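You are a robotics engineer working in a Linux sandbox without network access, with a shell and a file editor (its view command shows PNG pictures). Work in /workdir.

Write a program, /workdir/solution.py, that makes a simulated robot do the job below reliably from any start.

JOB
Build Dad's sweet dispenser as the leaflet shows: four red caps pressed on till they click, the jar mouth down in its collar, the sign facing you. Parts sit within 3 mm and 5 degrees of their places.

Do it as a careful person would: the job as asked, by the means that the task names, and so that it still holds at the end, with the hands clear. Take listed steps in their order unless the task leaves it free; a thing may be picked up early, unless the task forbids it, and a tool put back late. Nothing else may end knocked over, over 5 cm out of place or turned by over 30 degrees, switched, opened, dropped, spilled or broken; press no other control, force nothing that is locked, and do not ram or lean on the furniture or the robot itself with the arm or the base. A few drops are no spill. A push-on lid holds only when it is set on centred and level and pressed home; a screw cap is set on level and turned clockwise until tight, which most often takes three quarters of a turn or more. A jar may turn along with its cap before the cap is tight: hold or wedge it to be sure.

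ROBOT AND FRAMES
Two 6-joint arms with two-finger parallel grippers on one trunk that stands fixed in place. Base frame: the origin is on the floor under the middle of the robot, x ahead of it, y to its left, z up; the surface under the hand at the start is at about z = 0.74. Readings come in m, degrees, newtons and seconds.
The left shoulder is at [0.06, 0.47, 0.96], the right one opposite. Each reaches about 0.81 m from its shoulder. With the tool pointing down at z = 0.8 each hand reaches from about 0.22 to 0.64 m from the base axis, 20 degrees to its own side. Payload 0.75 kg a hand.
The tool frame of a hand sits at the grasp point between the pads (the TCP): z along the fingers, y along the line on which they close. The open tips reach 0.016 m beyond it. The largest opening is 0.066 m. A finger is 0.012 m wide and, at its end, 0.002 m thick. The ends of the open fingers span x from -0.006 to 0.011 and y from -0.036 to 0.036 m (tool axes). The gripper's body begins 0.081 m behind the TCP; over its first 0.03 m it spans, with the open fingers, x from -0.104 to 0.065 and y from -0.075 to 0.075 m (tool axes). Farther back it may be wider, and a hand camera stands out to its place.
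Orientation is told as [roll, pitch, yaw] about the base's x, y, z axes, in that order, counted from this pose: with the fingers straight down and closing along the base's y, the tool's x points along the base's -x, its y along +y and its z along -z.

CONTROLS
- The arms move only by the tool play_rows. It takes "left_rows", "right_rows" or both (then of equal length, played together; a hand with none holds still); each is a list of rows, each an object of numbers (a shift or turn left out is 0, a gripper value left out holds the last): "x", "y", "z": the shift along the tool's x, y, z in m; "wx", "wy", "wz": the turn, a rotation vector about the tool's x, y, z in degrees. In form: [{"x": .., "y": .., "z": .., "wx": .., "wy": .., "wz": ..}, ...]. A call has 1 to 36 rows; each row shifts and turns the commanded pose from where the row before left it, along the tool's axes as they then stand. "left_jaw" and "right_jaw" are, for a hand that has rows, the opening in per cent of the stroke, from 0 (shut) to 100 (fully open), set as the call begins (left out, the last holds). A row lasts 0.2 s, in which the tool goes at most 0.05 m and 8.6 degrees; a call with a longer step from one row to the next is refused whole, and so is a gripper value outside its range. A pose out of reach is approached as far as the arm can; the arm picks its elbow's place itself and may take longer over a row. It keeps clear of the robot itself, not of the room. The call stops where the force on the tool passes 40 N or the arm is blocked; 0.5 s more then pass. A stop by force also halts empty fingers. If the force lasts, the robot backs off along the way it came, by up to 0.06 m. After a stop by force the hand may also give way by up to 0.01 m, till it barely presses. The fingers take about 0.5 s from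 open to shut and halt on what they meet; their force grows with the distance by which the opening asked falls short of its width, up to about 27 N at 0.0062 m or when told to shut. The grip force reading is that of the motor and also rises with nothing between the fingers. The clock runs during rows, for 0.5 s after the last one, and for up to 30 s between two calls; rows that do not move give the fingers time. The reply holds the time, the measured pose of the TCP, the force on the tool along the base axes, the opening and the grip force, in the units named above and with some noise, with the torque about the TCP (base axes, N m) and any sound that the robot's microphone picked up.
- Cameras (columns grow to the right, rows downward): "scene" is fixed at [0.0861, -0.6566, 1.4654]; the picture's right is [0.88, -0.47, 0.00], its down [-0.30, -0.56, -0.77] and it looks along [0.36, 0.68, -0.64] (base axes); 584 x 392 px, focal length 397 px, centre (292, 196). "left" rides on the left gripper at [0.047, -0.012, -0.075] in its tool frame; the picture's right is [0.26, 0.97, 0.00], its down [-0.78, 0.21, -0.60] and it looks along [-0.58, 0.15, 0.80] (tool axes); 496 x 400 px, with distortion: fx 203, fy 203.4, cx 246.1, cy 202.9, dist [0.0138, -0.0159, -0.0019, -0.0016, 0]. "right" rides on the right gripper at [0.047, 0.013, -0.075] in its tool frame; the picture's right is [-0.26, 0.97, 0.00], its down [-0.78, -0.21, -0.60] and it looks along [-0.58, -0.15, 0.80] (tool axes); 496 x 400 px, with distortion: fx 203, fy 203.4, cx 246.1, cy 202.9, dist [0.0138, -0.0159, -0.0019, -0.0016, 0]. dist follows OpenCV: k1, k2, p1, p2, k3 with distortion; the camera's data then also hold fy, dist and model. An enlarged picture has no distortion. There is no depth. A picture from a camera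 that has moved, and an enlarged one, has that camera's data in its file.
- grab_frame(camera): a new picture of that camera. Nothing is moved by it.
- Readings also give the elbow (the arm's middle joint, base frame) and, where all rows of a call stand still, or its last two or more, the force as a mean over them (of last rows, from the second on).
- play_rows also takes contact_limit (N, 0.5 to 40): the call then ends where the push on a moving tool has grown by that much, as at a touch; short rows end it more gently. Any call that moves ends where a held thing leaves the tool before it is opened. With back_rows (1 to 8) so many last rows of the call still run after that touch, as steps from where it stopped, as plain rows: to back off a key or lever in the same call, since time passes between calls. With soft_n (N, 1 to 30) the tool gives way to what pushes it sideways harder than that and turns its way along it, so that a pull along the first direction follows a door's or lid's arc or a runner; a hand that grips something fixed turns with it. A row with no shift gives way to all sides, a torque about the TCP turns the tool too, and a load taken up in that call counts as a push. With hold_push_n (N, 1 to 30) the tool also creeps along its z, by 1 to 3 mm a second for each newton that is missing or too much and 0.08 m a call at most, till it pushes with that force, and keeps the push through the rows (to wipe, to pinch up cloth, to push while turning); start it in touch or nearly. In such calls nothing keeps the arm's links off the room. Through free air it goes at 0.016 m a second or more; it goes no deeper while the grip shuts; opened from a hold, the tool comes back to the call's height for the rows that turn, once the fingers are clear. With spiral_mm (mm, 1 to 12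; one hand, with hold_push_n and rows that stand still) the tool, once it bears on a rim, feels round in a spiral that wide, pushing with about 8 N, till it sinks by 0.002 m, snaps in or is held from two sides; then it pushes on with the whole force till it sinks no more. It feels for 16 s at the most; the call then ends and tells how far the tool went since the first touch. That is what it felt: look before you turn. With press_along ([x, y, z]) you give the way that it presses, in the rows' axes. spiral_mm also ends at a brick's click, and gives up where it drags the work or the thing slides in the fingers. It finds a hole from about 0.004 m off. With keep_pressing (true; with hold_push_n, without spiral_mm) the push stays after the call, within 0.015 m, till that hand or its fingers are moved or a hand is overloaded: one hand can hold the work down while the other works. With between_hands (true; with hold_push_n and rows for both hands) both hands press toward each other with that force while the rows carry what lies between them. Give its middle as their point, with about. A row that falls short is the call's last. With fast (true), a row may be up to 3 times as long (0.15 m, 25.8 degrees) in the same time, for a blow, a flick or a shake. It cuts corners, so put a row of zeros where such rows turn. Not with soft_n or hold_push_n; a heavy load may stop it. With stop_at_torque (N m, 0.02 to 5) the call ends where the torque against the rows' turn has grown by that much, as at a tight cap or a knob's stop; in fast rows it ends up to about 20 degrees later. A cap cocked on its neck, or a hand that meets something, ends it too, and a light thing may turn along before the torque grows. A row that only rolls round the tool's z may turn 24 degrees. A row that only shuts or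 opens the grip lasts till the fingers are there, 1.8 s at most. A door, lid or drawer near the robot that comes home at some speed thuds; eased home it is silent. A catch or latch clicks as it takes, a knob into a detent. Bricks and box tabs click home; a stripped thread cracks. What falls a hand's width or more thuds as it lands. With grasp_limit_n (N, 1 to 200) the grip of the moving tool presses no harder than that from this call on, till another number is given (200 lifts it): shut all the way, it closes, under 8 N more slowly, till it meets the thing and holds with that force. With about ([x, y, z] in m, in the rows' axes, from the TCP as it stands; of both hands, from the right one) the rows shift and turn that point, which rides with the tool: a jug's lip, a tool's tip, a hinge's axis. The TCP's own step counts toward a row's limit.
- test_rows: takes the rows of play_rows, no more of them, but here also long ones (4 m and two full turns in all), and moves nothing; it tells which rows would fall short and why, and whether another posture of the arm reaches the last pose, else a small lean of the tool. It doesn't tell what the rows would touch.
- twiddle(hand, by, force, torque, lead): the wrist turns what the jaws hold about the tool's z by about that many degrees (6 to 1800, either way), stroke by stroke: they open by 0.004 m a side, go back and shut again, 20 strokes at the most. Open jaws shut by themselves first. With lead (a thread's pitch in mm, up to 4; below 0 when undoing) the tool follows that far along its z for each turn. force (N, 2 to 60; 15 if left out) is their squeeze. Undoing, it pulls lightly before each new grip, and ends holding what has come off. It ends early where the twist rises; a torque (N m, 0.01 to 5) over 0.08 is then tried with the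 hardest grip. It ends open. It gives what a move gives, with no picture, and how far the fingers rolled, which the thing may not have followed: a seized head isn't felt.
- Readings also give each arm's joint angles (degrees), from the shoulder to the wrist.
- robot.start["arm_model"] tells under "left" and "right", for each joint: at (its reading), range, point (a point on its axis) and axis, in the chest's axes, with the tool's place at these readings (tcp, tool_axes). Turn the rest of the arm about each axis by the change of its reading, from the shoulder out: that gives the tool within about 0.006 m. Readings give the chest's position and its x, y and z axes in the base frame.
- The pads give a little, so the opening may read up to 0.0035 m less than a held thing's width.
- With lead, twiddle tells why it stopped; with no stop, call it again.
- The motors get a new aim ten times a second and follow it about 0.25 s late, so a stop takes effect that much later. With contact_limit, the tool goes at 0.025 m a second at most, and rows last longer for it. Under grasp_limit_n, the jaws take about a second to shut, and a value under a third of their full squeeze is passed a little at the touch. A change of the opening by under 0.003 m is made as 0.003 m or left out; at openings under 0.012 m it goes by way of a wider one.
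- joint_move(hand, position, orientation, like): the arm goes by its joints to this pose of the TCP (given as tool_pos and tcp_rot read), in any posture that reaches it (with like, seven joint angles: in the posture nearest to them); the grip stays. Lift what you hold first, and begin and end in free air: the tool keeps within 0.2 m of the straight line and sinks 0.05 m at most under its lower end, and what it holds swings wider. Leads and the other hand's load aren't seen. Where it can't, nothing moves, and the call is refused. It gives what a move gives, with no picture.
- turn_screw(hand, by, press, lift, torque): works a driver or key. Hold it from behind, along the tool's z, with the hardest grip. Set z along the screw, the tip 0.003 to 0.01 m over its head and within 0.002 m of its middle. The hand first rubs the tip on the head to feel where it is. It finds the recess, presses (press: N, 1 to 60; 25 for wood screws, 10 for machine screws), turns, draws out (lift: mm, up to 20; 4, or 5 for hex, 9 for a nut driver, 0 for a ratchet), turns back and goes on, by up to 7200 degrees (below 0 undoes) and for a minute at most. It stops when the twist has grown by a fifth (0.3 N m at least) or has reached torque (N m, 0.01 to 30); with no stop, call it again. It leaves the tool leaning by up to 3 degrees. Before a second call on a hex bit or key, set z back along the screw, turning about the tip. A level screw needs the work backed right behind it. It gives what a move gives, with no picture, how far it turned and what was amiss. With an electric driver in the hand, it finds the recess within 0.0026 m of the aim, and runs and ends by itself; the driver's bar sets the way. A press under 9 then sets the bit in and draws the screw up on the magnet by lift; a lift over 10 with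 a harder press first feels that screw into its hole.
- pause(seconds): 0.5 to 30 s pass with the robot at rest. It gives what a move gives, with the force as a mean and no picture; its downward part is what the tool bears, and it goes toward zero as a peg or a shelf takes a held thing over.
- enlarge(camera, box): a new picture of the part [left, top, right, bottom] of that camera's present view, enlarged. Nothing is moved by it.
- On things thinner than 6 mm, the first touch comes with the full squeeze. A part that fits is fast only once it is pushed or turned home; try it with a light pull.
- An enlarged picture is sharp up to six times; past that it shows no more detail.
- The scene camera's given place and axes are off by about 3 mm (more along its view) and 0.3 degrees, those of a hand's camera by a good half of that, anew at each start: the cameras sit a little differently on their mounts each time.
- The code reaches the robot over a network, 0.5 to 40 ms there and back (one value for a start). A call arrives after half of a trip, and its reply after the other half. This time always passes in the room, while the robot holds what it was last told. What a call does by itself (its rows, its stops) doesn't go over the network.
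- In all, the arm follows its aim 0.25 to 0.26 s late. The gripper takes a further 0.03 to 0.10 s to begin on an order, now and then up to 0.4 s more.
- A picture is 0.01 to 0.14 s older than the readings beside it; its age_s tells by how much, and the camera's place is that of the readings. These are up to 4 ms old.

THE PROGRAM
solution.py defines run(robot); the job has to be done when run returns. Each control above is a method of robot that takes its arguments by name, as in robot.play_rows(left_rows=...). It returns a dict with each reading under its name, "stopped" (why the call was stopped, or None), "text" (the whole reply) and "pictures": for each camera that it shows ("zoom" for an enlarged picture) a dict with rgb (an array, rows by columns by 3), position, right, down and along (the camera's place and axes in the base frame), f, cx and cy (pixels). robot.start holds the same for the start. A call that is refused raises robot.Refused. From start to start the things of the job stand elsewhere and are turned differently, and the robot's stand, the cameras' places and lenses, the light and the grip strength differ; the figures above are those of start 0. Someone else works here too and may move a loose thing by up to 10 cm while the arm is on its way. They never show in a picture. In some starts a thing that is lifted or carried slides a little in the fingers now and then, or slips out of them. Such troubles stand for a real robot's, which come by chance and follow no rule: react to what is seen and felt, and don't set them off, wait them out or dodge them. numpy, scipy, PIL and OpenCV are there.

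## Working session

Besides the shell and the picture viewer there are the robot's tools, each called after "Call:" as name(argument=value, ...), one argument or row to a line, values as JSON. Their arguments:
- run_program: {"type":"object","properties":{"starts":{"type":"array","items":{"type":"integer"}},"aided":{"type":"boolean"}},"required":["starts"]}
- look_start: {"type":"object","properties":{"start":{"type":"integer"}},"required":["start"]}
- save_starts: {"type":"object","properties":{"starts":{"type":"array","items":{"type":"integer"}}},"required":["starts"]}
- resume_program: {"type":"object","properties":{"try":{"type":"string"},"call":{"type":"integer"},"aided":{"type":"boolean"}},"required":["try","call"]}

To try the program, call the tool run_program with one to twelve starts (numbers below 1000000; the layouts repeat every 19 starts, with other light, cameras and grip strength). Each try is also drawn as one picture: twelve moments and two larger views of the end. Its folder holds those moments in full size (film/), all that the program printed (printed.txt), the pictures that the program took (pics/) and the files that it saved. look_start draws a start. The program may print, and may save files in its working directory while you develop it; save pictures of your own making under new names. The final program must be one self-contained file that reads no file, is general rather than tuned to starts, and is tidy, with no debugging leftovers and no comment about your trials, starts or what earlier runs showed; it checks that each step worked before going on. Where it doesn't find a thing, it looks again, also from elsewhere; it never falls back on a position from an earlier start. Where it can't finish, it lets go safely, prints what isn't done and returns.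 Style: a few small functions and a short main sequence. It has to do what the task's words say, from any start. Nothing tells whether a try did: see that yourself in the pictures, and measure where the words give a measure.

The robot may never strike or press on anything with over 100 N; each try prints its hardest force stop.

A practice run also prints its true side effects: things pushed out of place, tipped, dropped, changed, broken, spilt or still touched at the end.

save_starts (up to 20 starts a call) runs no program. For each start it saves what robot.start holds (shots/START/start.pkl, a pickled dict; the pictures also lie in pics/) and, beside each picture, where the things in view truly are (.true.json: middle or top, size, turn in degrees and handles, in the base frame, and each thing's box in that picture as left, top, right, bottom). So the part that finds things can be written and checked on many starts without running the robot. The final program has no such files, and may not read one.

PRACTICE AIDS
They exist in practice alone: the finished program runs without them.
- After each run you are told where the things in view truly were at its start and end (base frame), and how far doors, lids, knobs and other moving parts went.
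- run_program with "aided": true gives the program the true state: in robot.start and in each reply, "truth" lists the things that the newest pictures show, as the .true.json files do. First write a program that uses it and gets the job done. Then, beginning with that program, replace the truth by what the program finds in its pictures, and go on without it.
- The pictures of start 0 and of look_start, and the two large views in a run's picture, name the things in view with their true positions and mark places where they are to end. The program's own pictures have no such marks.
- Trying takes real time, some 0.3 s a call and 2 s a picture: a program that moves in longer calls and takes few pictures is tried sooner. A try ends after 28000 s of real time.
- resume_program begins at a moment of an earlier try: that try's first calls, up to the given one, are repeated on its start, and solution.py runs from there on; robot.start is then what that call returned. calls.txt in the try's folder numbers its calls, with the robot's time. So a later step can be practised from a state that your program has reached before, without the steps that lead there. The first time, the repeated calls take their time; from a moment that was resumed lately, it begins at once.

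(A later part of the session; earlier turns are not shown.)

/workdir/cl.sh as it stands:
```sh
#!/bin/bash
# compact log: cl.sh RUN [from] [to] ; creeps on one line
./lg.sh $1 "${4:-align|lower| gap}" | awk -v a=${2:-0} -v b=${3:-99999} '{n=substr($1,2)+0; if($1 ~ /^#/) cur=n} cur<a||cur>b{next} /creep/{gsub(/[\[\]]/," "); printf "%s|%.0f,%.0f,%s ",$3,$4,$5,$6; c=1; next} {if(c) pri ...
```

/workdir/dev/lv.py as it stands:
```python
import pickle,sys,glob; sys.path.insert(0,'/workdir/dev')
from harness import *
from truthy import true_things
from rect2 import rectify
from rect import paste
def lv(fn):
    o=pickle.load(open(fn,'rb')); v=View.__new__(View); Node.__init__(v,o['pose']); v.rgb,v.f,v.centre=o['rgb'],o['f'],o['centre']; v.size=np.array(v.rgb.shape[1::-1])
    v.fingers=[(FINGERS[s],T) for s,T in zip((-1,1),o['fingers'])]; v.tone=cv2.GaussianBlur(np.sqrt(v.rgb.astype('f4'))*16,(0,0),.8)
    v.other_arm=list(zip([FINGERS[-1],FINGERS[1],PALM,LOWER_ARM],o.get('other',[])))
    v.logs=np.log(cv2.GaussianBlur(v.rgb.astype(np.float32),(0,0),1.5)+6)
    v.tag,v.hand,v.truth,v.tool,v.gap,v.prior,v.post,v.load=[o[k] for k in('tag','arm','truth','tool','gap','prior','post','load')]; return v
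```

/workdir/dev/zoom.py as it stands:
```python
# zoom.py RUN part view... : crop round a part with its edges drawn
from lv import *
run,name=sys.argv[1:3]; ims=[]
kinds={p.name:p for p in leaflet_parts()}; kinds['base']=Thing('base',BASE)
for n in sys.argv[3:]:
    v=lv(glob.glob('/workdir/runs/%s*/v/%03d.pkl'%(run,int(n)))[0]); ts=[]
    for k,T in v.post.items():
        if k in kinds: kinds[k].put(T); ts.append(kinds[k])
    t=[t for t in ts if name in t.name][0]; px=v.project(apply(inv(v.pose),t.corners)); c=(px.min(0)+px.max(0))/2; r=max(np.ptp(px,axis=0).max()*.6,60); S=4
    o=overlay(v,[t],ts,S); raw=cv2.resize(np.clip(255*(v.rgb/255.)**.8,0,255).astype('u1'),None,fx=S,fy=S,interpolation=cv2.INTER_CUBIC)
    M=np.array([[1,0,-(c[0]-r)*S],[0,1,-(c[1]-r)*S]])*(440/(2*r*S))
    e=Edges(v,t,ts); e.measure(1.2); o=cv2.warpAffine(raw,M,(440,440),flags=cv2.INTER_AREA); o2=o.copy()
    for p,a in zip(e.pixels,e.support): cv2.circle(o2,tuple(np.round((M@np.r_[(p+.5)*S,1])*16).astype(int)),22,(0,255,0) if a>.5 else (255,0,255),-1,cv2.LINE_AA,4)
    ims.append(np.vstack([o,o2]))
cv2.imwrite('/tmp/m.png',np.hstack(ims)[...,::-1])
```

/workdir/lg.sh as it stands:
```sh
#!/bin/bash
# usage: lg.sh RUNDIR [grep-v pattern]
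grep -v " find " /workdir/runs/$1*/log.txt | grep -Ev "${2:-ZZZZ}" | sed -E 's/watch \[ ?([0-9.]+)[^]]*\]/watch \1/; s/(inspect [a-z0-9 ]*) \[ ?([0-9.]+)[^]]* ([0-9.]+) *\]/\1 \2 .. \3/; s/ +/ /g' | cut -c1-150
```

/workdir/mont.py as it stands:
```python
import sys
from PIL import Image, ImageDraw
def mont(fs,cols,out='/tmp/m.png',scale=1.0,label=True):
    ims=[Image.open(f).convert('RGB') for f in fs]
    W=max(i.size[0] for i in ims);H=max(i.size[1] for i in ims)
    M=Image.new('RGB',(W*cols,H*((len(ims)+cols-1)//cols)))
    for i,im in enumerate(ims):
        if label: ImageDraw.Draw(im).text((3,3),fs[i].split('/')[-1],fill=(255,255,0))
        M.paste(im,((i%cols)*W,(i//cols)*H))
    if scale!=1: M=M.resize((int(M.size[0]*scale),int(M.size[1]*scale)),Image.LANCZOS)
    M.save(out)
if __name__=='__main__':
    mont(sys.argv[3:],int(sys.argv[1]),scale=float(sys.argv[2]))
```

Call:
run_program(
  starts=[57,59,61,62,66,71],
)

```text
start 57: the program ran to its end; ended at 1918 s after 859 calls; force stops 0; side effects: cd cap1 on the floor; picture: runs/039_start57/film.png
truly, at the start (base frame, m): oak dispenser base middle [0.556, 0.034, 0.759], turned -95.0 degrees; sweet chute middle [0.545, 0.225, 0.765], turned -90.0 degrees; grooved side board middle [0.545, 0.34, 0.816], turned -90.0 degrees; grooved side board middle [0.545, 0.41, 0.816], turned -90.0 degrees; dosing drum middle [0.399, 0.258, 0.773], turned -90.0 degrees; dispenser panel middle [0.57, -0.27, 0.78], turned -91.0 degrees; acrylic pane middle [0.567, -0.362, 0.78], turned -91.0 degrees; collared top plate middle [0.385, -0.237, 0.759], turned -4.0 degrees; upturned glass jar middle [0.375, -0.371, 0.793], turned 89.0 degrees; sweet dish middle [0.382, 0.488, 0.749],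 turned -94.0 degrees; chalkboard sign middle [0.572, -0.178, 0.773], turned -91.0 degrees; dowel cap middle [0.502, -0.16, 0.754], turned -91.0 degrees; dowel cap middle [0.457, -0.304, 0.754], turned 67.0 degrees; dowel cap middle [0.501, -0.22, 0.754], turned -91.0 degrees; dowel cap middle [0.476, -0.351, 0.754], turned 119.0 degrees; fittings tray middle [0.465, -0.267, 0.751], turned -91.0 degrees
truly, at the end (base frame, m): oak dispenser base middle [0.354, 0.011, 0.759], turned -94.0 degrees; sweet chute middle [0.379, 0.009, 0.789], turned -94.0 degrees; grooved side board middle [0.381, 0.043, 0.824], turned -94.0 degrees; grooved side board middle [0.376, -0.025, 0.824], turned 86.0 degrees; dosing drum middle [0.378, 0.002, 0.844], turned -94.0 degrees; collared top plate middle [0.379, 0.008, 0.883], turned -94.0 degrees; upturned glass jar middle [0.376, -0.371, 0.793], turned 89.0 degrees; sweet dish middle [0.382, 0.488, 0.749], turned -94.0 degrees; chalkboard sign middle [0.573, -0.178, 0.773], turned -91.0 degrees; dowel cap middle [0.503, -0.16, 0.754], turned -91.0 degrees; dowel cap middle [0.502, -0.22, 0.754], turned -91.0 degrees; dowel cap middle [0.477, -0.351, 0.754], turned 119.0 degrees; woodwork tray middle [0.475, 0.311, 0.759], turned -90.0 degrees
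24, in search
    raise Stuck("the %s is not to be found" % thing.name, thing)
core.Stuck: the cap 1 is not to be found

start 59: the program ran to its end; ended at 1137 s after 555 calls; force stops 0; side effects: cd cap3 is still touched; picture: runs/039_start59/film.png
truly, at the start (base frame, m): oak dispenser base middle [0.479, -0.019, 0.759], turned -100.0 degrees; sweet chute middle [0.497, 0.184, 0.765], turned -90.0 degrees; grooved side board middle [0.496, 0.299, 0.816], turned -90.0 degrees; grooved side board middle [0.496, 0.369, 0.816], turned -90.0 degrees; dosing drum middle [0.351, 0.216, 0.773], turned -90.0 degrees; dispenser panel middle [0.528, -0.329, 0.78], turned -93.0 degrees; acrylic pane middle [0.523, -0.421, 0.78], turned -93.0 degrees; collared top plate middle [0.365, -0.25, 0.759], turned -73.0 degrees; upturned glass jar middle [0.323, -0.439, 0.793], turned 107.0 degrees; sweet dish middle [0.332, 0.445, 0.749], turned -95.0 degrees; chalkboard sign middle [0.532, -0.237, 0.773], turned -93.0 degrees; dowel cap middle [0.463, -0.218, 0.754], turned -93.0 degrees; dowel cap middle [0.431, -0.351, 0.754], turned -120.0 degrees; dowel cap middle [0.46, -0.278, 0.754], turned -93.0 degrees; dowel cap middle [0.391, -0.383, 0.754], turned 55.0 degrees; woodwork tray middle [0.426, 0.269, 0.759], turned -90.0 degrees
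truly, at the end (base frame, m): oak dispenser base middle [0.351, 0.001, 0.759], turned -92.0 degrees; sweet chute middle [0.377, 0.0, 0.789], turned -92.0 degrees; grooved side board middle [0.375, -0.034, 0.824], turned 87.0 degrees; grooved side board middle [0.378, 0.034, 0.824], turned -93.0 degrees; dosing drum middle [0.376, -0.007, 0.844], turned -92.0 degrees; acrylic pane middle [0.343, 0.001, 0.84], turned 87.0 degrees; collared top plate middle [0.377, 0.0, 0.883], turned 87.0 degrees; upturned glass jar middle [0.327, -0.442, 0.793], turned 107.0 degrees; sweet dish middle [0.332, 0.445, 0.749], turned -95.0 degrees; chalkboard sign middle [0.534, -0.238, 0.773], turned -92.0 degrees; dowel cap middle [0.467, -0.22, 0.754], turned -92.0 degrees; dowel cap middle [0.436, -0.354, 0.754], turned -120.0 degrees; dowel cap middle [0.464, -0.28, 0.754], turned -92.0 degrees; dowel cap middle [0.264, -0.43, 1.105], turned 174.0 degrees; fittings tray middle [0.427, -0.326, 0.751], turned -92.0 degrees; woodwork tray middle [0.426, 0.269, 0.759], turned -90.0 degrees
_move
    raise Stuck("no grip takes the %s to its place" % part.name)
core.Stuck: no grip takes the cap 1 to its place

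start 61: the program ran to its end; ended at 1643 s after 857 calls; force stops 0; side effects: cd dish is still touched; picture: runs/039_start61/film.png
truly, at the start (base frame, m): oak dispenser base middle [0.437, -0.026, 0.759], turned -87.0 degrees; sweet chute middle [0.445, 0.175, 0.765], turned -90.0 degrees; grooved side board middle [0.445, 0.29, 0.816], turned -90.0 degrees; grooved side board middle [0.445, 0.36, 0.816], turned -90.0 degrees; dosing drum middle [0.299, 0.207, 0.773], turned -90.0 degrees; dispenser panel middle [0.481, -0.32, 0.78], turned -91.0 degrees; acrylic pane middle [0.478, -0.412, 0.78], turned -91.0 degrees; collared top plate middle [0.334, -0.226, 0.759], turned 161.0 degrees; upturned glass jar middle [0.292, -0.331, 0.793], turned 111.0 degrees; sweet dish middle [0.3, 0.355, 0.755], turned -90.0 degrees; chalkboard sign middle [0.483, -0.228, 0.773], turned -91.0 degrees; dowel cap middle [0.414, -0.211, 0.754], turned -91.0 degrees; dowel cap middle [0.383, -0.38, 0.754], turned 8.0 degrees; dowel cap middle [0.412, -0.271, 0.754], turned -91.0 degrees; dowel cap middle [0.393, -0.325, 0.754], turned -37.0 degrees; woodwork tray middle [0.375, 0.26, 0.759], turned -90.0 degrees
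truly, at the end (base frame, m): oak dispenser base middle [0.308, -0.004, 0.759], turned -91.0 degrees; sweet chute middle [0.334, -0.004, 0.789], turned -90.0 degrees; grooved side board middle [0.333, -0.038, 0.824], turned 89.0 degrees; grooved side board middle [0.333, 0.03, 0.824], turned -91.0 degrees; dosing drum middle [0.333, -0.012, 0.844], turned -91.0 degrees; acrylic pane middle [0.299, -0.004, 0.84], turned 89.0 degrees; collared top plate middle [0.334, -0.003, 0.883], turned -91.0 degrees; upturned glass jar middle [0.335, -0.003, 0.929], turned -92.0 degrees; sweet dish middle [0.268, 0.428, 1.096], turned -117.0 degrees; chalkboard sign middle [0.484, -0.223, 0.773], turned -91.0 degrees; dowel cap middle [0.313, -0.038, 0.89], turned 132.0 degrees; dowel cap middle [0.353, 0.03, 0.89], turned -128.0 degrees; dowel cap middle [0.353, -0.038, 0.89], turned -167.0 degrees; dowel cap middle [0.313, 0.03, 0.89], turned -96.0 degrees; fittings tray middle [0.377, -0.313, 0.751], turned -91.0 degrees; woodwork tray middle [0.377, 0.26, 0.759], turned -90.0 degrees
n_move
    raise Stuck("no grip takes the %s to its place" % part.name)
core.Stuck: no grip takes the dish to its place

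start 62: the program ran to its end; ended at 1885 s after 908 calls; force stops 0; side effects: none; picture: runs/039_start62/film.png
truly, at the start (base frame, m): oak dispenser base middle [0.511, -0.135, 0.759], turned -77.0 degrees; sweet chute middle [0.545, 0.075, 0.765], turned -90.0 degrees; grooved side board middle [0.545, 0.19, 0.816], turned -90.0 degrees; grooved side board middle [0.545, 0.26, 0.816], turned -90.0 degrees; dosing drum middle [0.399, 0.107, 0.773], turned -90.0 degrees; dispenser panel middle [0.58, -0.42, 0.78], turned -90.0 degrees; acrylic pane middle [0.58, -0.512, 0.78], turned -90.0 degrees; collared top plate middle [0.4, -0.34, 0.759], turned -90.0 degrees; upturned glass jar middle [0.389, -0.537, 0.793], turned 179.0 degrees; sweet dish middle [0.44, 0.276, 0.755], turned -158.0 degrees; chalkboard sign middle [0.58, -0.328, 0.773], turned -90.0 degrees; dowel cap middle [0.51, -0.312, 0.754], turned -90.0 degrees; dowel cap middle [0.51, -0.492, 0.754], turned -90.0 degrees; dowel cap middle [0.51, -0.372, 0.754], turned -90.0 degrees; dowel cap middle [0.505, -0.453, 0.754], turned -23.0 degrees; woodwork tray middle [0.475, 0.16, 0.759], turned -90.0 degrees
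truly, at the end (base frame, m): oak dispenser base middle [0.359, -0.101, 0.759], turned -90.0 degrees; sweet chute middle [0.384, -0.101, 0.789], turned -89.0 degrees; grooved side board middle [0.384, -0.135, 0.824], turned 90.0 degrees; grooved side board middle [0.384, -0.067, 0.824], turned -90.0 degrees; dosing drum middle [0.384, -0.109, 0.844], turned -90.0 degrees; acrylic pane middle [0.35, -0.101, 0.84], turned -90.0 degrees; collared top plate middle [0.383, -0.1, 0.883], turned -90.0 degrees; upturned glass jar middle [0.382, -0.1, 0.929], turned -179.0 degrees; sweet dish middle [0.308, -0.101, 0.774], turned -135.0 degrees; chalkboard sign middle [0.583, -0.328, 0.773], turned -90.0 degrees; dowel cap middle [0.364, -0.135, 0.89], turned 104.0 degrees; dowel cap middle [0.404, -0.135, 0.89], turned -15.0 degrees; dowel cap middle [0.364, -0.067, 0.89], turned -84.0 degrees; woodwork tray middle [0.475, 0.16, 0.759], turned -90.0 degrees; fittings tray middle [0.478, -0.421, 0.751], turned -90.0 degrees
 raise Stuck("something is in the way of the %s hand" % arm.name)
core.Stuck: something is in the way of the right hand

start 66: the program ran to its end; ended at 1255 s after 618 calls; force stops 0; side effects: cd cap1 is still touched; picture: runs/039_start66/film.png
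truly, at the start (base frame, m): oak dispenser base middle [0.462, -0.076, 0.759], turned 156.0 degrees; sweet chute middle [0.495, 0.125, 0.765], turned -90.0 degrees; grooved side board middle [0.495, 0.24, 0.816], turned -90.0 degrees; grooved side board middle [0.495, 0.31, 0.816], turned -90.0 degrees; dosing drum middle [0.349, 0.158, 0.773], turned -90.0 degrees; dispenser panel middle [0.53, -0.37, 0.78], turned -90.0 degrees; acrylic pane middle [0.53, -0.462, 0.78], turned -90.0 degrees; collared top plate middle [0.353, -0.302, 0.759], turned 81.0 degrees; upturned glass jar middle [0.322, -0.462, 0.793], turned -161.0 degrees; sweet dish middle [0.376, 0.33, 0.755], turned -33.0 degrees; chalkboard sign middle [0.53, -0.278, 0.773], turned -90.0 degrees; dowel cap middle [0.46, -0.262, 0.754], turned -90.0 degrees; dowel cap middle [0.405, -0.422, 0.754], turned -123.0 degrees; dowel cap middle [0.46, -0.322, 0.754], turned -90.0 degrees; dowel cap middle [0.43, -0.381, 0.754], turned -69.0 degrees; fittings tray middle [0.425, -0.37, 0.751], turned -90.0 degrees
truly, at the end (base frame, m): oak dispenser base middle [0.342, -0.056, 0.759], turned -90.0 degrees; sweet chute middle [0.368, -0.056, 0.789], turned -90.0 degrees; grooved side board middle [0.367, -0.022, 0.824], turned -91.0 degrees; grooved side board middle [0.367, -0.09, 0.824], turned 89.0 degrees; dosing drum middle [0.368, -0.062, 0.844], turned -90.0 degrees; acrylic pane middle [0.334, -0.055, 0.84], turned -90.0 degrees; collared top plate middle [0.368, -0.055, 0.883], turned -91.0 degrees; upturned glass jar middle [0.323, -0.462, 0.793], turned -161.0 degrees; sweet dish middle [0.375, 0.33, 0.755], turned -33.0 degrees; chalkboard sign middle [0.531, -0.277, 0.773], turned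 -90.0 degrees; dowel cap middle [0.461, -0.261, 0.754], turned -90.0 degrees; dowel cap middle [0.261, -0.432, 1.112], turned 180.0 degrees; dowel cap middle [0.461, -0.321, 0.754], turned -90.0 degrees; dowel cap middle [0.431, -0.38, 0.754], turned -69.0 degrees; fittings tray middle [0.426, -0.369, 0.751], turned -90.0 degrees
_move
    raise Stuck("no grip takes the %s to its place" % part.name)
core.Stuck: no grip takes the cap 1 to its place

start 71: the program ran to its end; ended at 1093 s after 524 calls; force stops 0; side effects: none; picture: runs/039_start71/film.png
truly, at the start (base frame, m): oak dispenser base middle [0.414, -0.008, 0.759], turned -171.0 degrees; sweet chute middle [0.447, 0.175, 0.765], turned -89.0 degrees; grooved side board middle [0.446, 0.29, 0.816], turned -89.0 degrees; grooved side board middle [0.446, 0.36, 0.816], turned -89.0 degrees; dosing drum middle [0.301, 0.206, 0.773], turned -89.0 degrees; dispenser panel middle [0.48, -0.32, 0.78], turned -90.0 degrees; acrylic pane middle [0.48, -0.412, 0.78], turned -90.0 degrees; collared top plate middle [0.3, -0.24, 0.759], turned -90.0 degrees; upturned glass jar middle [0.314, -0.44, 0.793], turned 1.0 degrees; sweet dish middle [0.288, 0.329, 0.755], turned 9.0 degrees; chalkboard sign middle [0.48, -0.228, 0.773], turned -90.0 degrees; dowel cap middle [0.41, -0.212, 0.754], turned -90.0 degrees; dowel cap middle [0.376, -0.392, 0.754], turned -114.0 degrees; dowel cap middle [0.41, -0.272, 0.754], turned -90.0 degrees; dowel cap middle [0.372, -0.329, 0.754], turned 36.0 degrees; woodwork tray middle [0.377, 0.26, 0.759], turned -89.0 degrees
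truly, at the end (base frame, m): oak dispenser base middle [0.297, -0.005, 0.759], turned -90.0 degrees; sweet chute middle [0.322, -0.005, 0.789], turned -90.0 degrees; grooved side board middle [0.322, -0.039, 0.824], turned 90.0 degrees; grooved side board middle [0.322, 0.029, 0.824], turned -90.0 degrees; dosing drum middle [0.321, -0.011, 0.844], turned -90.0 degrees; dispenser panel middle [0.355, -0.006, 0.84], turned 90.0 degrees; collared top plate middle [0.321, -0.005, 0.883], turned -90.0 degrees; upturned glass jar middle [0.314, -0.44, 0.793], turned 1.0 degrees; sweet dish middle [0.288, 0.329, 0.755], turned 9.0 degrees; chalkboard sign middle [0.48, -0.228, 0.773], turned -90.0 degrees; dowel cap middle [0.41, -0.212, 0.754], turned -90.0 degrees; dowel cap middle [0.376, -0.392, 0.754], turned -114.0 degrees; dowel cap middle [0.41, -0.272, 0.754], turned -90.0 degrees; dowel cap middle [0.372, -0.329, 0.754], turned 36.0 degrees; fittings tray middle [0.375, -0.32, 0.751], turned -90.0 degrees; woodwork tray middle [0.378, 0.26, 0.759], turned -89.0 degrees
_move
    raise Stuck("no grip takes the %s to its place" % part.name)
core.Stuck: no grip takes the cap 1 to its place
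```

```bash
cd /workdir; python3 sm.py 039
```

```text
039_start57 dragL che#85Lv rid#127Lv led#169Lv drm#216Lv ace#270Rv bal#322Rv toe#371Rv ca1#417R*v{thud, thud} ca1#444L <#448 cap 1 is not where it was> <#526 cap 1 is not to be found> <#604 cap 1 is not to be found> <#703 cap 1 is not to be found> <#781 cap 1 is not to be found> <#859 cap 1 is not to be found> !!core.Stuck: the cap 1 is not to be found
039_start59 dragR che#79Lvv rid#143Lv led#193Lvvvv drm#299Lv ace#353Rv bal#399Rv toe#447Rv ca1#492Rvv <#509 cap 1 does not go in> <#516 no grip takes cap 1 to its place> <#521 no grip takes cap 1 to its place> <#544 no grip takes cap 1 to its place> <#550 no grip takes cap 1 to its place> <#555 no grip takes cap 1 to its place> !!core.Stuck: no grip takes the cap 1 to its place
039_start61 dragR che#78Lv rid#118Lv led#161Lv drm#201Lv ace#253Rv bal#301Rv toe#351Rv ca1#397Rvv <#417 cap 1 does not go in> ca1#424R*v ca1#441Rv{snap} ca2#483Rv{snap} ca3#525Rv{snap} ca4#573Rv{snap} jar#617Rvv dih#683Lvvvvvvv <#810 dish does not go in> <#817 no grip takes dish to its place> <#823 no grip takes dish to its place> <#846 no grip takes dish to its place> <#852 no grip takes dish to its place> <#857 no grip takes dish to its place> !!core.Stuck: no grip takes the dish to its place
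039_start62 dragR che#82L*v che#123Rv rid#164L*v rid#193Rv led#238Lv drm#276L*v drm#304Rv ace#362Rv bal#412Rv toe#462Rv ca1#508Rv{snap} ca2#557Rvv <#574 cap 2 does not go in> ca2#581R*v ca2#603Rv{snap} ca3#647Rv{snap} ca4#690Rv{snap} jar#735Rv dih#781Lv <#820 dish is not in its place> dih#835R <#840 something is in way of right hand> dih#847R <#852 something is in way of right hand> dih#878R <#882 something is in way of right hand> dih#889R <#895 something is in way of right hand> dih#902R <#908 something is in way of right hand> !!core.Stuck: something is in the way of the right hand
039_start66 dragRdragRdragR che#121Lv rid#158L*v rid#187Rv led#229Lv drm#268Lv ace#331Rv bal#377Rv toe#424Rv ca1#468Rvv <#487 cap 1 does not go in> <#494 no grip takes cap 1 to its place> <#499 no grip takes cap 1 to its place> ca1#522R*v ca1#546Rvv <#564 cap 1 does not go in> ca1#571R*v ca1#594R(slid #607 4,13)vv <#611 cap 1 does not go in> <#618 no grip takes cap 1 to its place> !!core.Stuck: no grip takes the cap 1 to its place
039_start71 dragRdragRdragR che#115L(slid #128 14,0)v rid#161L <#171 left arm was stopped: stopped in row 34 (left hand): held th> rid#185Rv led#226Lv drm#270Lv ace#326Rv bal#376Rv toe#427Rv <#472 no grip takes cap 1 to its place> <#480 no grip takes cap 1 to its place> <#486 no grip takes cap 1 to its place> <#511 no grip takes cap 1 to its place> <#518 no grip takes cap 1 to its place> <#524 no grip takes cap 1 to its place> !!core.Stuck: no grip takes the cap 1 to its place
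```

```bash
cd /workdir && ./cl.sh 039_start57 417 448 "align" | cut -c1-200; ./cl.sh 039_start59 492 516 "align" | cut -c1-200;  ./cl.sh 039_start61 397 484 "align|in hand" | cut -c1-200; grep TEXT runs/039_start71/log.txt; ./cl.sh 039_start71 115 200 "align|lower|in hand"| cut -c1-200
```

```text
#417 inspect top plate [9.7] [ 0.8 0.2 0.1 0 -0.1 0 ]
== state top_plate call 417 time 812.8 859.8 cpu 63
#417 plan cap 1 right False 9.4 [ -3 0 19.5 180 0 0 ]
#421 look cap 1 8.9 [ 0.7 -0.2 0.5 -0.1 0 0 ]
#425 grasp cap 1 [ 0.3 0.3 0.7 0 0 0 ]
#426 gap 14.7 16 [0 -0.1 -0.1]
#429 in hand [9.4] [ 0.1 -0.4 0.1 -0.1 -0.6 0 ]
#430 lower 12.0 [ 1.1 1.2 11.8 0.1 -0.2 -0.3]
11.8|1,1,11.8 8.1|0,1,8.1 4.6|-1,-1,4.6 3.0|-1,-1,3 1.1|1,-1,1.1 0.3|-1,1,1.1 -0.5|-1,1,0.8 -1.3|0,1,0.9 -2.1|0,1,0.9 -2.9|0,1,0.9 -3.7|-1,0,0.9 
#442 TEXT heard: thud, thud
#444 plan cap 1 left True 3.8 [ -6.6 0 17.8 177.3 0 31.3]
#448 look cap 1 1.7 [-0.3 0.3 -0.7 0 0 0.1]
#448 STUCK the cap 1 is not where it was
#492 inspect top plate [9.7] [ 0.6 0.3 0.1 0.1 0 -0.2]
== state top_plate call 492 time 966.5 1011.6 cpu 67
#492 plan cap 1 right True 7.3 [ 0.5 0.8 19.9 145.6 84 -25.7]
#495 look cap 1 9.6 [ 0.6 -0.1 -0.7 0.1 0.1 2 ]
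#499 grasp cap 1 [ 0.6 -0.8 -0.8 0.1 -0.1 0.2]
#500 gap 14.9 16 [-1.9 0.3 -0.3]
#505 in hand [9.7] [-0.2 0.2 -1.6 -0.1 0.8 0 ]
#505 watch 2 9.3 [-0.2 0 -1.5 -0.3 0.7 0.1] at [ 2.2 3 32.8 2 -0.1 -0.4] rise 33.1
#506 lower 20.6 [-4.5 1.5 22.3 0 0.2 -0.6]
#508 in hand [9.7] [0 0.1 0.1 -0.1 0.3 0 ]
#508 watch 2 9.5 [-0.1 0 0.2 -0.3 0.2 0.1] at [-4.7 1.5 22.5 0.1 0.2 -0.5] rise 22.5
#509 lower 28.6 [ 3.9 -2.7 26.3 -0.4 -0.2 0.6]
#509 STUCK the cap 1 does not go in
#516 STUCK no grip takes the cap 1 to its place
#397 inspect top plate [9.5] [-0.4 0.6 0 0.1 -0.1 -0.2]
== state top_plate call 397 time 784.4 832.9 cpu 66
#397 plan cap 1 right True 5.4 [ 0.9 -0.2 19.9 -173.3 22.8 30.5]
#401 look cap 1 8.9 [-2.4 0.1 -1.4 0 0 2.5]
#407 grasp cap 1 [ 2.2 -1.2 -3.1 0.2 0.4 -0.1]
#408 gap 14.8 16 [-0.1 -2.2 0.4]
#413 watch 2 9.0 [ 0.1 0.9 -2.3 -0.7 1 0.3] at [ 4.5 0.1 33.2 0 -1.9 0.1] rise 33.5
#414 lower 20.6 [ 1.2 -0.6 21 0 -0.3 0.1]
#416 watch 2 9.2 [-0.1 0.1 0.1 -0.5 2.9 0.2] at [ 1.6 -0.7 20.7 -1.2 -2.9 0 ] rise 21.2
#417 lower 28.6 [ 0.1 2 24.4 0 -0.3 -0.3]
#417 STUCK the cap 1 does not go in
#424 plan cap 1 right False 12.0 [ 4.7 -0.5 20 -170.6 22.1 35.4]
#428 lower 12.0 [ 3.8 -3.9 8.4 -0.3 -0.6 -0.2]
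8.4|4,-4,8.4 5.4|1,-1,5.4 2.0|2,-2,2 1.1|0,0,1.1 0.3|0,0,1.1 -0.5|0,0,0.9 -1.3|-1,1,1 -2.1|-2,0,0.8 -2.9|-2,0,0.7 -3.7|-2,0,0.7 
#441 plan cap 1 right True 5.1 [ 0.9 0.2 19.9 173.3 22.8 -30.5]
#443 look cap 1 9.7 [2 0.4 0.7 0.1 0 0.1]
#448 grasp cap 1 [-0.5 -1.6 -0.8 0.3 0 -0.1]
#449 gap 15.1 16 [-0.6 0.6 0 ]
#454 watch 2 9.1 [-1.1 0.8 0.3 -1 0.2 0.4] at [-1.3 -0.6 37.7 -0.5 -0.1 -0.3] rise 37.8
#455 lower 20.6 [ 0.6 1.3 20.6 -0.1 0 -0.3]
#457 watch 2 9.0 [ 0.1 -0.1 0.1 -0.2 -2.2 0.1] at [ 0.5 2 20.2 -0.7 2.2 -0.4] rise 20.5
20.2|0,2,20.2 17.0|0,1,17 10.7|1,1,10.7 10.3|1,-1,10.3 8.4|1,0,8.4 7.6|1,0,8.2 6.8|-2,-1,9 4.6|1,0,4.6 
#466 watch 2 9.3 [ 0.1 -0.1 -0.1 0 0.6 0 ] at [ 0.4 0.6 4.2 -0.2 0.6 -0.5] rise 4.3
4.2|0,1,4.2 2.6|0,0,4.5 1.8|-1,0,2.9 1.0|-1,0,2.5 0.2|0,0,2.1 -0.6|0,0,2 -1.4|0,0,2 -2.2|-1,0,1.7 -3.0|-1,-1,1.9 
#476 watch 2 8.6 [ 0 -0.1 -0.1 -0.1 1.1 0.1] at [-0.2 0.6 1.6 0.1 -0.3 0 ] rise 1.7
#477 press 4 [-0.2 0.1 -0.1] [3.7, 9.6, 9.2]
#478 TEXT heard: snap
#478 press 7 [-0.8 -1.7 -0.8] [-3.5, -2.9, 7.5]
== state cap_1 call 483 time 947.2 991.3 cpu 74
#483 plan cap 2 right True 6.5 [ 4.9 0 18.8 0 -170 0 ]
#115 look base 9.7 [-0.3 0.4 -0.3 0 -0.1 0.1]
== state base call 115 time 110.6 247.2 cpu 48
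#115 plan chute left True 1.5 [ 0 1.4 21.3 -116.4 -116.4 -20.5]
#118 look chute 9.9 [-0.7 0.7 0.9 0 0 0.1]
#122 grasp chute [-0.9 0 0.7 -0.1 0 0.2]
#123 gap 47.3 48 [ 2.8 -0.7 1 ]
#128 watch 2 9.8 [-4.1 0.9 13.6 0.4 -0.2 0.2] at [-5.5 2.7 9.8 -0.3 1.1 -0.1] rise 10.5
#131 watch 2 9.8 [-0.1 0 0.1 0.2 -0.2 0 ] at [-0.4 3.2 23.8 -0.1 -0.4 0 ] rise 24.0
23.8|0,3,23.8 23.7|1,2,23.7 21.1|2,1,21.2 17.4|1,0,17.4 13.8|0,0,13.8 11.2|0,-1,11.2 10.4|0,-1,11 9.6|0,0,10.2 8.8|0,0,9.8 8.0|1,-1,8.7 7.0|1,-1,7 6.2|1,-1,7 5.4|1,0,6.1 4.6|1,0,5.6 
#146 watch 2 9.7 [ 0.1 0 -0.1 -0.2 0.1 0 ] at [-0.5 0.5 5.8 0.2 0.5 -0.1] rise 6.1
5.8|0,0,5.8 3.4|1,0,3.5 2.2|1,0,3.1 1.4|1,0,1.4 0.6|1,0,1.4 -0.2|1,0,1.3 -1.0|1,0,1.2 -1.8|1,0,1 
#155 watch 2 9.6 [-0.1 0 0 0 -0.1 0 ] at [-0.5 0.5 1.3 0.4 0.7 -0.1] rise 1.9
#161 inspect chute [9.9] [ 0.1 -0.2 0.2 -0.3 0 -0.5]
== state chute call 161 time 326.3 279.2 cpu 50
#161 plan right side board left True 4.3 [ 0 6.6 81.3 116.4 -116.4 20.5]
#164 look right side board 9.6 [-0.9 -0.3 0 0 0.1 0 ]
#168 grasp right side board [ 0.4 0 0.1 -0.1 0.1 0 ]
#169 gap 17.3 17.8 [-0.4 0.4 -0.8]
#171 STUCK the left arm was stopped: stopped in row 34 (left hand): the held thing left the tool; the commanded pose is now the measured one
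#185 plan right side board right True 0.6 [ 0 -1 83.4 122 122 -10.7]
#187 look right side board 8.9 [ 0.1 -0.4 -0.1 0 0 0.2]
#191 grasp right side board [-0.4 -0.6 0.7 0.3 0 0.1]
#192 gap 17.3 17.8 [ 0.2 -0.1 0 ]
#197 watch 2 9.2 [-0.1 0.3 0.3 -0.2 0.2 0.1] at [-16.2 -0.5 71.1 0.1 -0.7 -0.2] rise 71.4
#200 watch 2 9.4 [ 0 -0.1 -0.1 0.2 -0.2 0 ] at [ 0.4 -0.6 27 -0.1 -0.2 0.2] rise 27.1
27.0|0,-1,27 
```

```bash
cd /workdir && ls runs/039_start57/v | awk -F. '$2=="jpg" && $1>=417 && $1<=460' | tr '\n' ' '; python3 mont.py 2 0.8 $(for n in $(ls runs/039_start57/v | awk -F. '$2=="jpg" && $1>=417 && $1<=450'); do echo runs/039_start57/v/$n; done)
```

```text
417.jpg 421.jpg 429.jpg 448.jpg 457.jpg 459.jpg 
```

View /tmp/m.png

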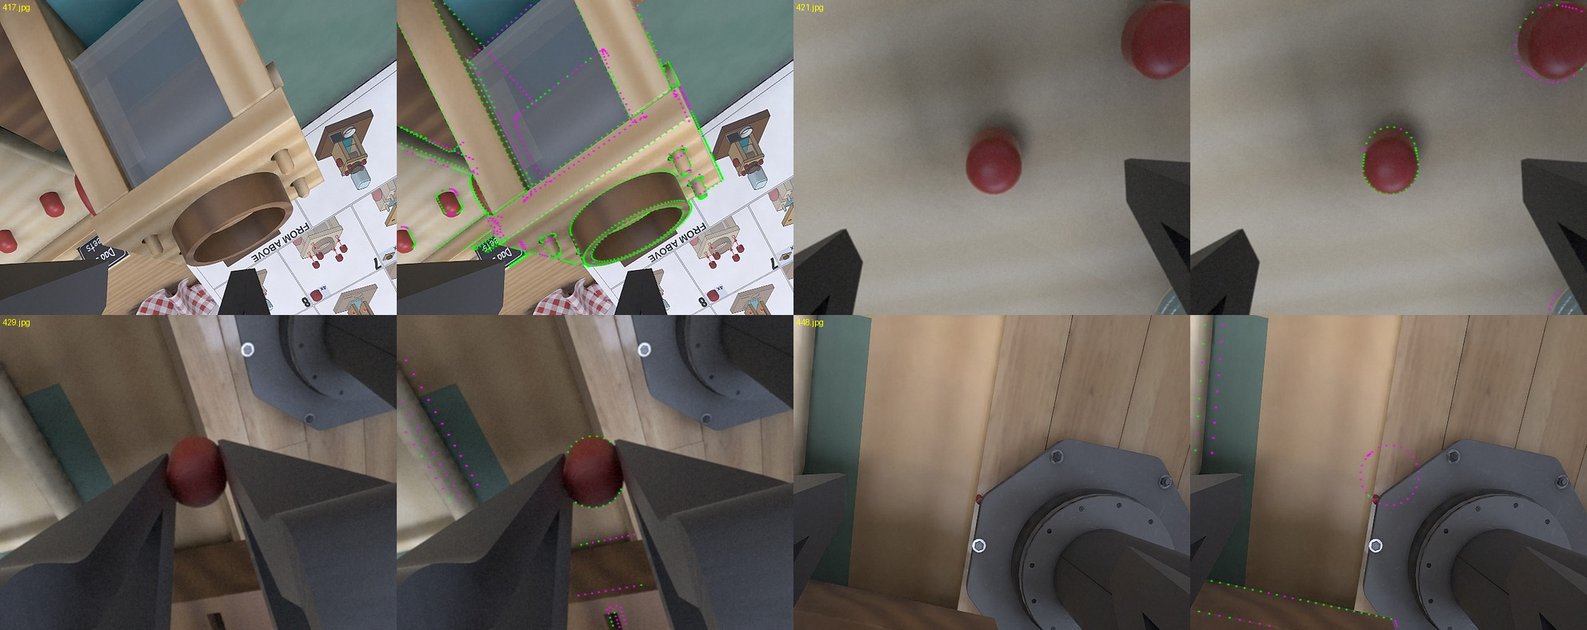

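```bash
cd /workdir && ./cl.sh 039_start61 683 760 "align|in hand" | cut -c1-220; ./cl.sh 039_start62 781 841 "" | cut -c1-220;  ls runs/039_start62/v | awk -F. '$2=="jpg" && $1>=781 && $1<=841' | tr '\n' ' '
```

```text
#683 inspect jar 6.9 . 4 [-1.4 -1.3 0.2 -0.8 0.1 -0.7]
== state jar call 683 time 1251.9 1351.3 cpu 96
#683 plan dish left True 3.4 [ 7 4 21 39 -145.5 10.4]
#686 look dish 7.5 [ 0.9 -0.6 0.9 0.1 0 0 ]
#689 grasp dish [ 0.8 0.4 0.1 0.1 -0.2 0.1]
#690 gap 52.2 54 [ 0.2 -0.1 -0.3]
#696 watch 2 8.0 [ 0.4 0 -0.6 0.7 -1.2 0.3] at [ 5.8 -3.1 41.9 -1.4 -1.2 0.7] rise 42.7
#697 lower 17.0 [ 1.8 -0.3 21.5 -0.3 -0.4 0.3]
#699 watch 2 7.7 [ 0 0 0 0.2 0.2 0 ] at [ 1.3 0.8 21.3 -0.5 -0.3 0.4] rise 21.6
21.3|1,1,21.3 20.8|1,0,20.8 20.8|2,0,20.8 17.3|2,0,20.8 12.3|0,1,19.8 
#705 watch 2 7.8 [0 0.1 0.1 0 -0.1 0 ] at [-0.6 2.3 19.9 0.1 -0.1 0.2] rise 19.9
#708 lower 17.0 [ 2.7 0.9 35.6 0.7 -0.4 0.9]
#710 watch 2 7.9 [ 0 -0.1 -0.1 -0.1 0.2 -0.2] at [ 2.1 1.5 36.1 0.7 -0.1 1 ] rise 36.5
36.1|2,2,36.1 30.6|2,-1,30.6 26.0|1,1,26 21.3|0,0,21.3 21.2|0,0,21.2 21.1|0,0,21.1 16.6|0,0,21.1 
#718 watch 2 7.8 [ 0 0 0.1 0.1 -0.2 -0.1] at [-0.6 1.1 20.6 0 -0.1 -0.1] rise 20.7
#721 lower 17.0 [ 0.3 0.4 51 0.4 -0.2 0.8]
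#723 watch 2 7.8 [0 0 -0.1 0 0.5 -0.1] at [-0.5 1.4 51.5 -0.1 0.2 0.9] rise 51.6
51.5|0,1,51.5 46.4|0,1,46.4 41.8|1,0,41.7 37.0|1,0,37 31.4|1,0,31.4 27.1|1,0,27.1 22.0|2,0,22 21.8|2,0,21.7 21.5|2,0,21.5 16.6|2,0,21.4 
#734 watch 2 7.9 [ 0.1 0 0 0.1 -0.3 -0.1] at [ 1.7 0.5 21 -0.5 -0.6 -0.1] rise 21.4
#737 lower 17.0 [ 1.9 3 65.7 0 -1.1 0.4]
#739 watch 2 8.1 [-0.4 -0.1 0.3 -1.8 2.3 -1.1] at [ 0.7 4.3 65.4 0.4 1.9 0.5] rise 66.3
65.4|1,4,65.4 60.8|0,1,60.8 56.9|1,2,56.8 51.2|1,0,51.2 46.7|1,0,46.7 42.7|1,0,42.7 37.0|2,1,36.9 31.0|2,1,31 26.2|2,0,26.2 19.9|2,-1,19.9 19.8|2,-1,19.8 17.7|2,-1,19.7 12.7|0,3,18.7 
#753 watch 2 8.0 [ 0.3 0.2 -0.2 1.9 -2 0.9] at [-0.2 3.2 18.9 0.4 -0.3 0.2] rise 19.1
#756 lower 17.0 [ 0.4 2.2 80.8 0.5 -0.8 1.2]
#758 watch 2 8.3 [-0.9 0.9 0.8 1.4 2.3 0.7] at [-0.1 3.6 79.8 -2.1 0.7 1.3] rise 80.9
79.8|0,4,79.8 73.9|1,1,73.9 69.0|1,0,69 
#781 inspect jar 7.9 . 2.7 [-0.4 1.1 -0.3 0.9 0.2 0.4]
== state jar call 781 time 1544.1 1608.7 cpu 96
#781 plan dish left True 5.4 [ -2.4 9 19.5 118.9 -91.2 43.3]
#784 look dish 7.1 [ 0.5 -0.4 0.3 -0.1 0 0.2]
#788 grasp dish [ 1.8 -2.2 -0.2 0.4 0.3 0.1]
#795 in hand [7.2 6.4 6.5 5.3 5.2 5.9 4.5] [0 -0.7 -0.8 0.2 -0.4 0.5]
#795 watch 2 8.5 [-0.2 -0.8 -0.2 0.1 -0.4 0.5] at [-7.4 5.6 63.9 -0.7 -0.8 -0.3] rise 64.4
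#798 in hand [7.6 6.9 6.8 6.3 6.8 6.3 6.8] [ 0.4 0 -0.6 1.1 -1 0.7]
#798 watch 2 8.5 [ 0.2 0 -0.3 1.2 -0.7 0.8] at [ 3.5 0.3 18.1 1 -1.4 0.6] rise 18.9
18.1|4,0,18.1 13.6|1,1,13.6 8.3|1,1,8.3 8.6|0,0,8.6 8.2|0,-1,8.2 8.0|-1,-2,8 6.1|0,0,6.1 5.3|0,0,5.9 4.5|1,1,4.9 2.9|0,0,2.9 2.1|0,0,3.2 1.2|1,1,1.2 
#811 in hand [7.1 6.7 6.7 6.8 6.3 6.3 6.7] [-0.1 0 0.2 -0.1 0 0 ]
#811 watch 2 8.0 [-0.1 0 0.2 -0.1 0.2 0.1] at [ 1.5 -0.4 1.9 1.5 -0.7 0.1] rise 2.7
1.9|2,0,1.9 0.7|-1,0,0.7 
#814 in hand [7.3 6.9 6.8 6.8 6.5 5.4 6.9] [0 0 0.2 0 -0.1 0 ]
#814 watch 2 8.2 [0 0 0 0 0 -0.] at [ 0.2 -0.9 1.6 1.4 -0.5 -0.1] rise 2.3
#820 inspect dish 3.3 . 1.5 [ 0.8 -0.9 0.6 1 -1.8 0.3]
#820 STUCK the dish is not in its place
#835 plan dish right True 4.4 [ -7.8 2.1 21 168.8 -22.2 45.2]
#837 look dish 6.8 [ 0.6 0.2 -0.3 -0.1 0.1 0.1]
#840 STUCK something is in the way of the right hand
781.jpg 784.jpg 794.jpg 795.jpg 797.jpg 798.jpg 810.jpg 811.jpg 813.jpg 814.jpg 819.jpg 820.jpg 831.jpg 833.jpg 835.jpg 837.jpg 
```

```bash
cd /workdir && python3 dev/zoom.py 039_start62 dish 784 798 819 820 && cp /tmp/m.png /tmp/m1.png && python3 mont.py 2 0.85 runs/039_start61/v/{704,705,717,718}.jpg
```

```text
(no output)
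```

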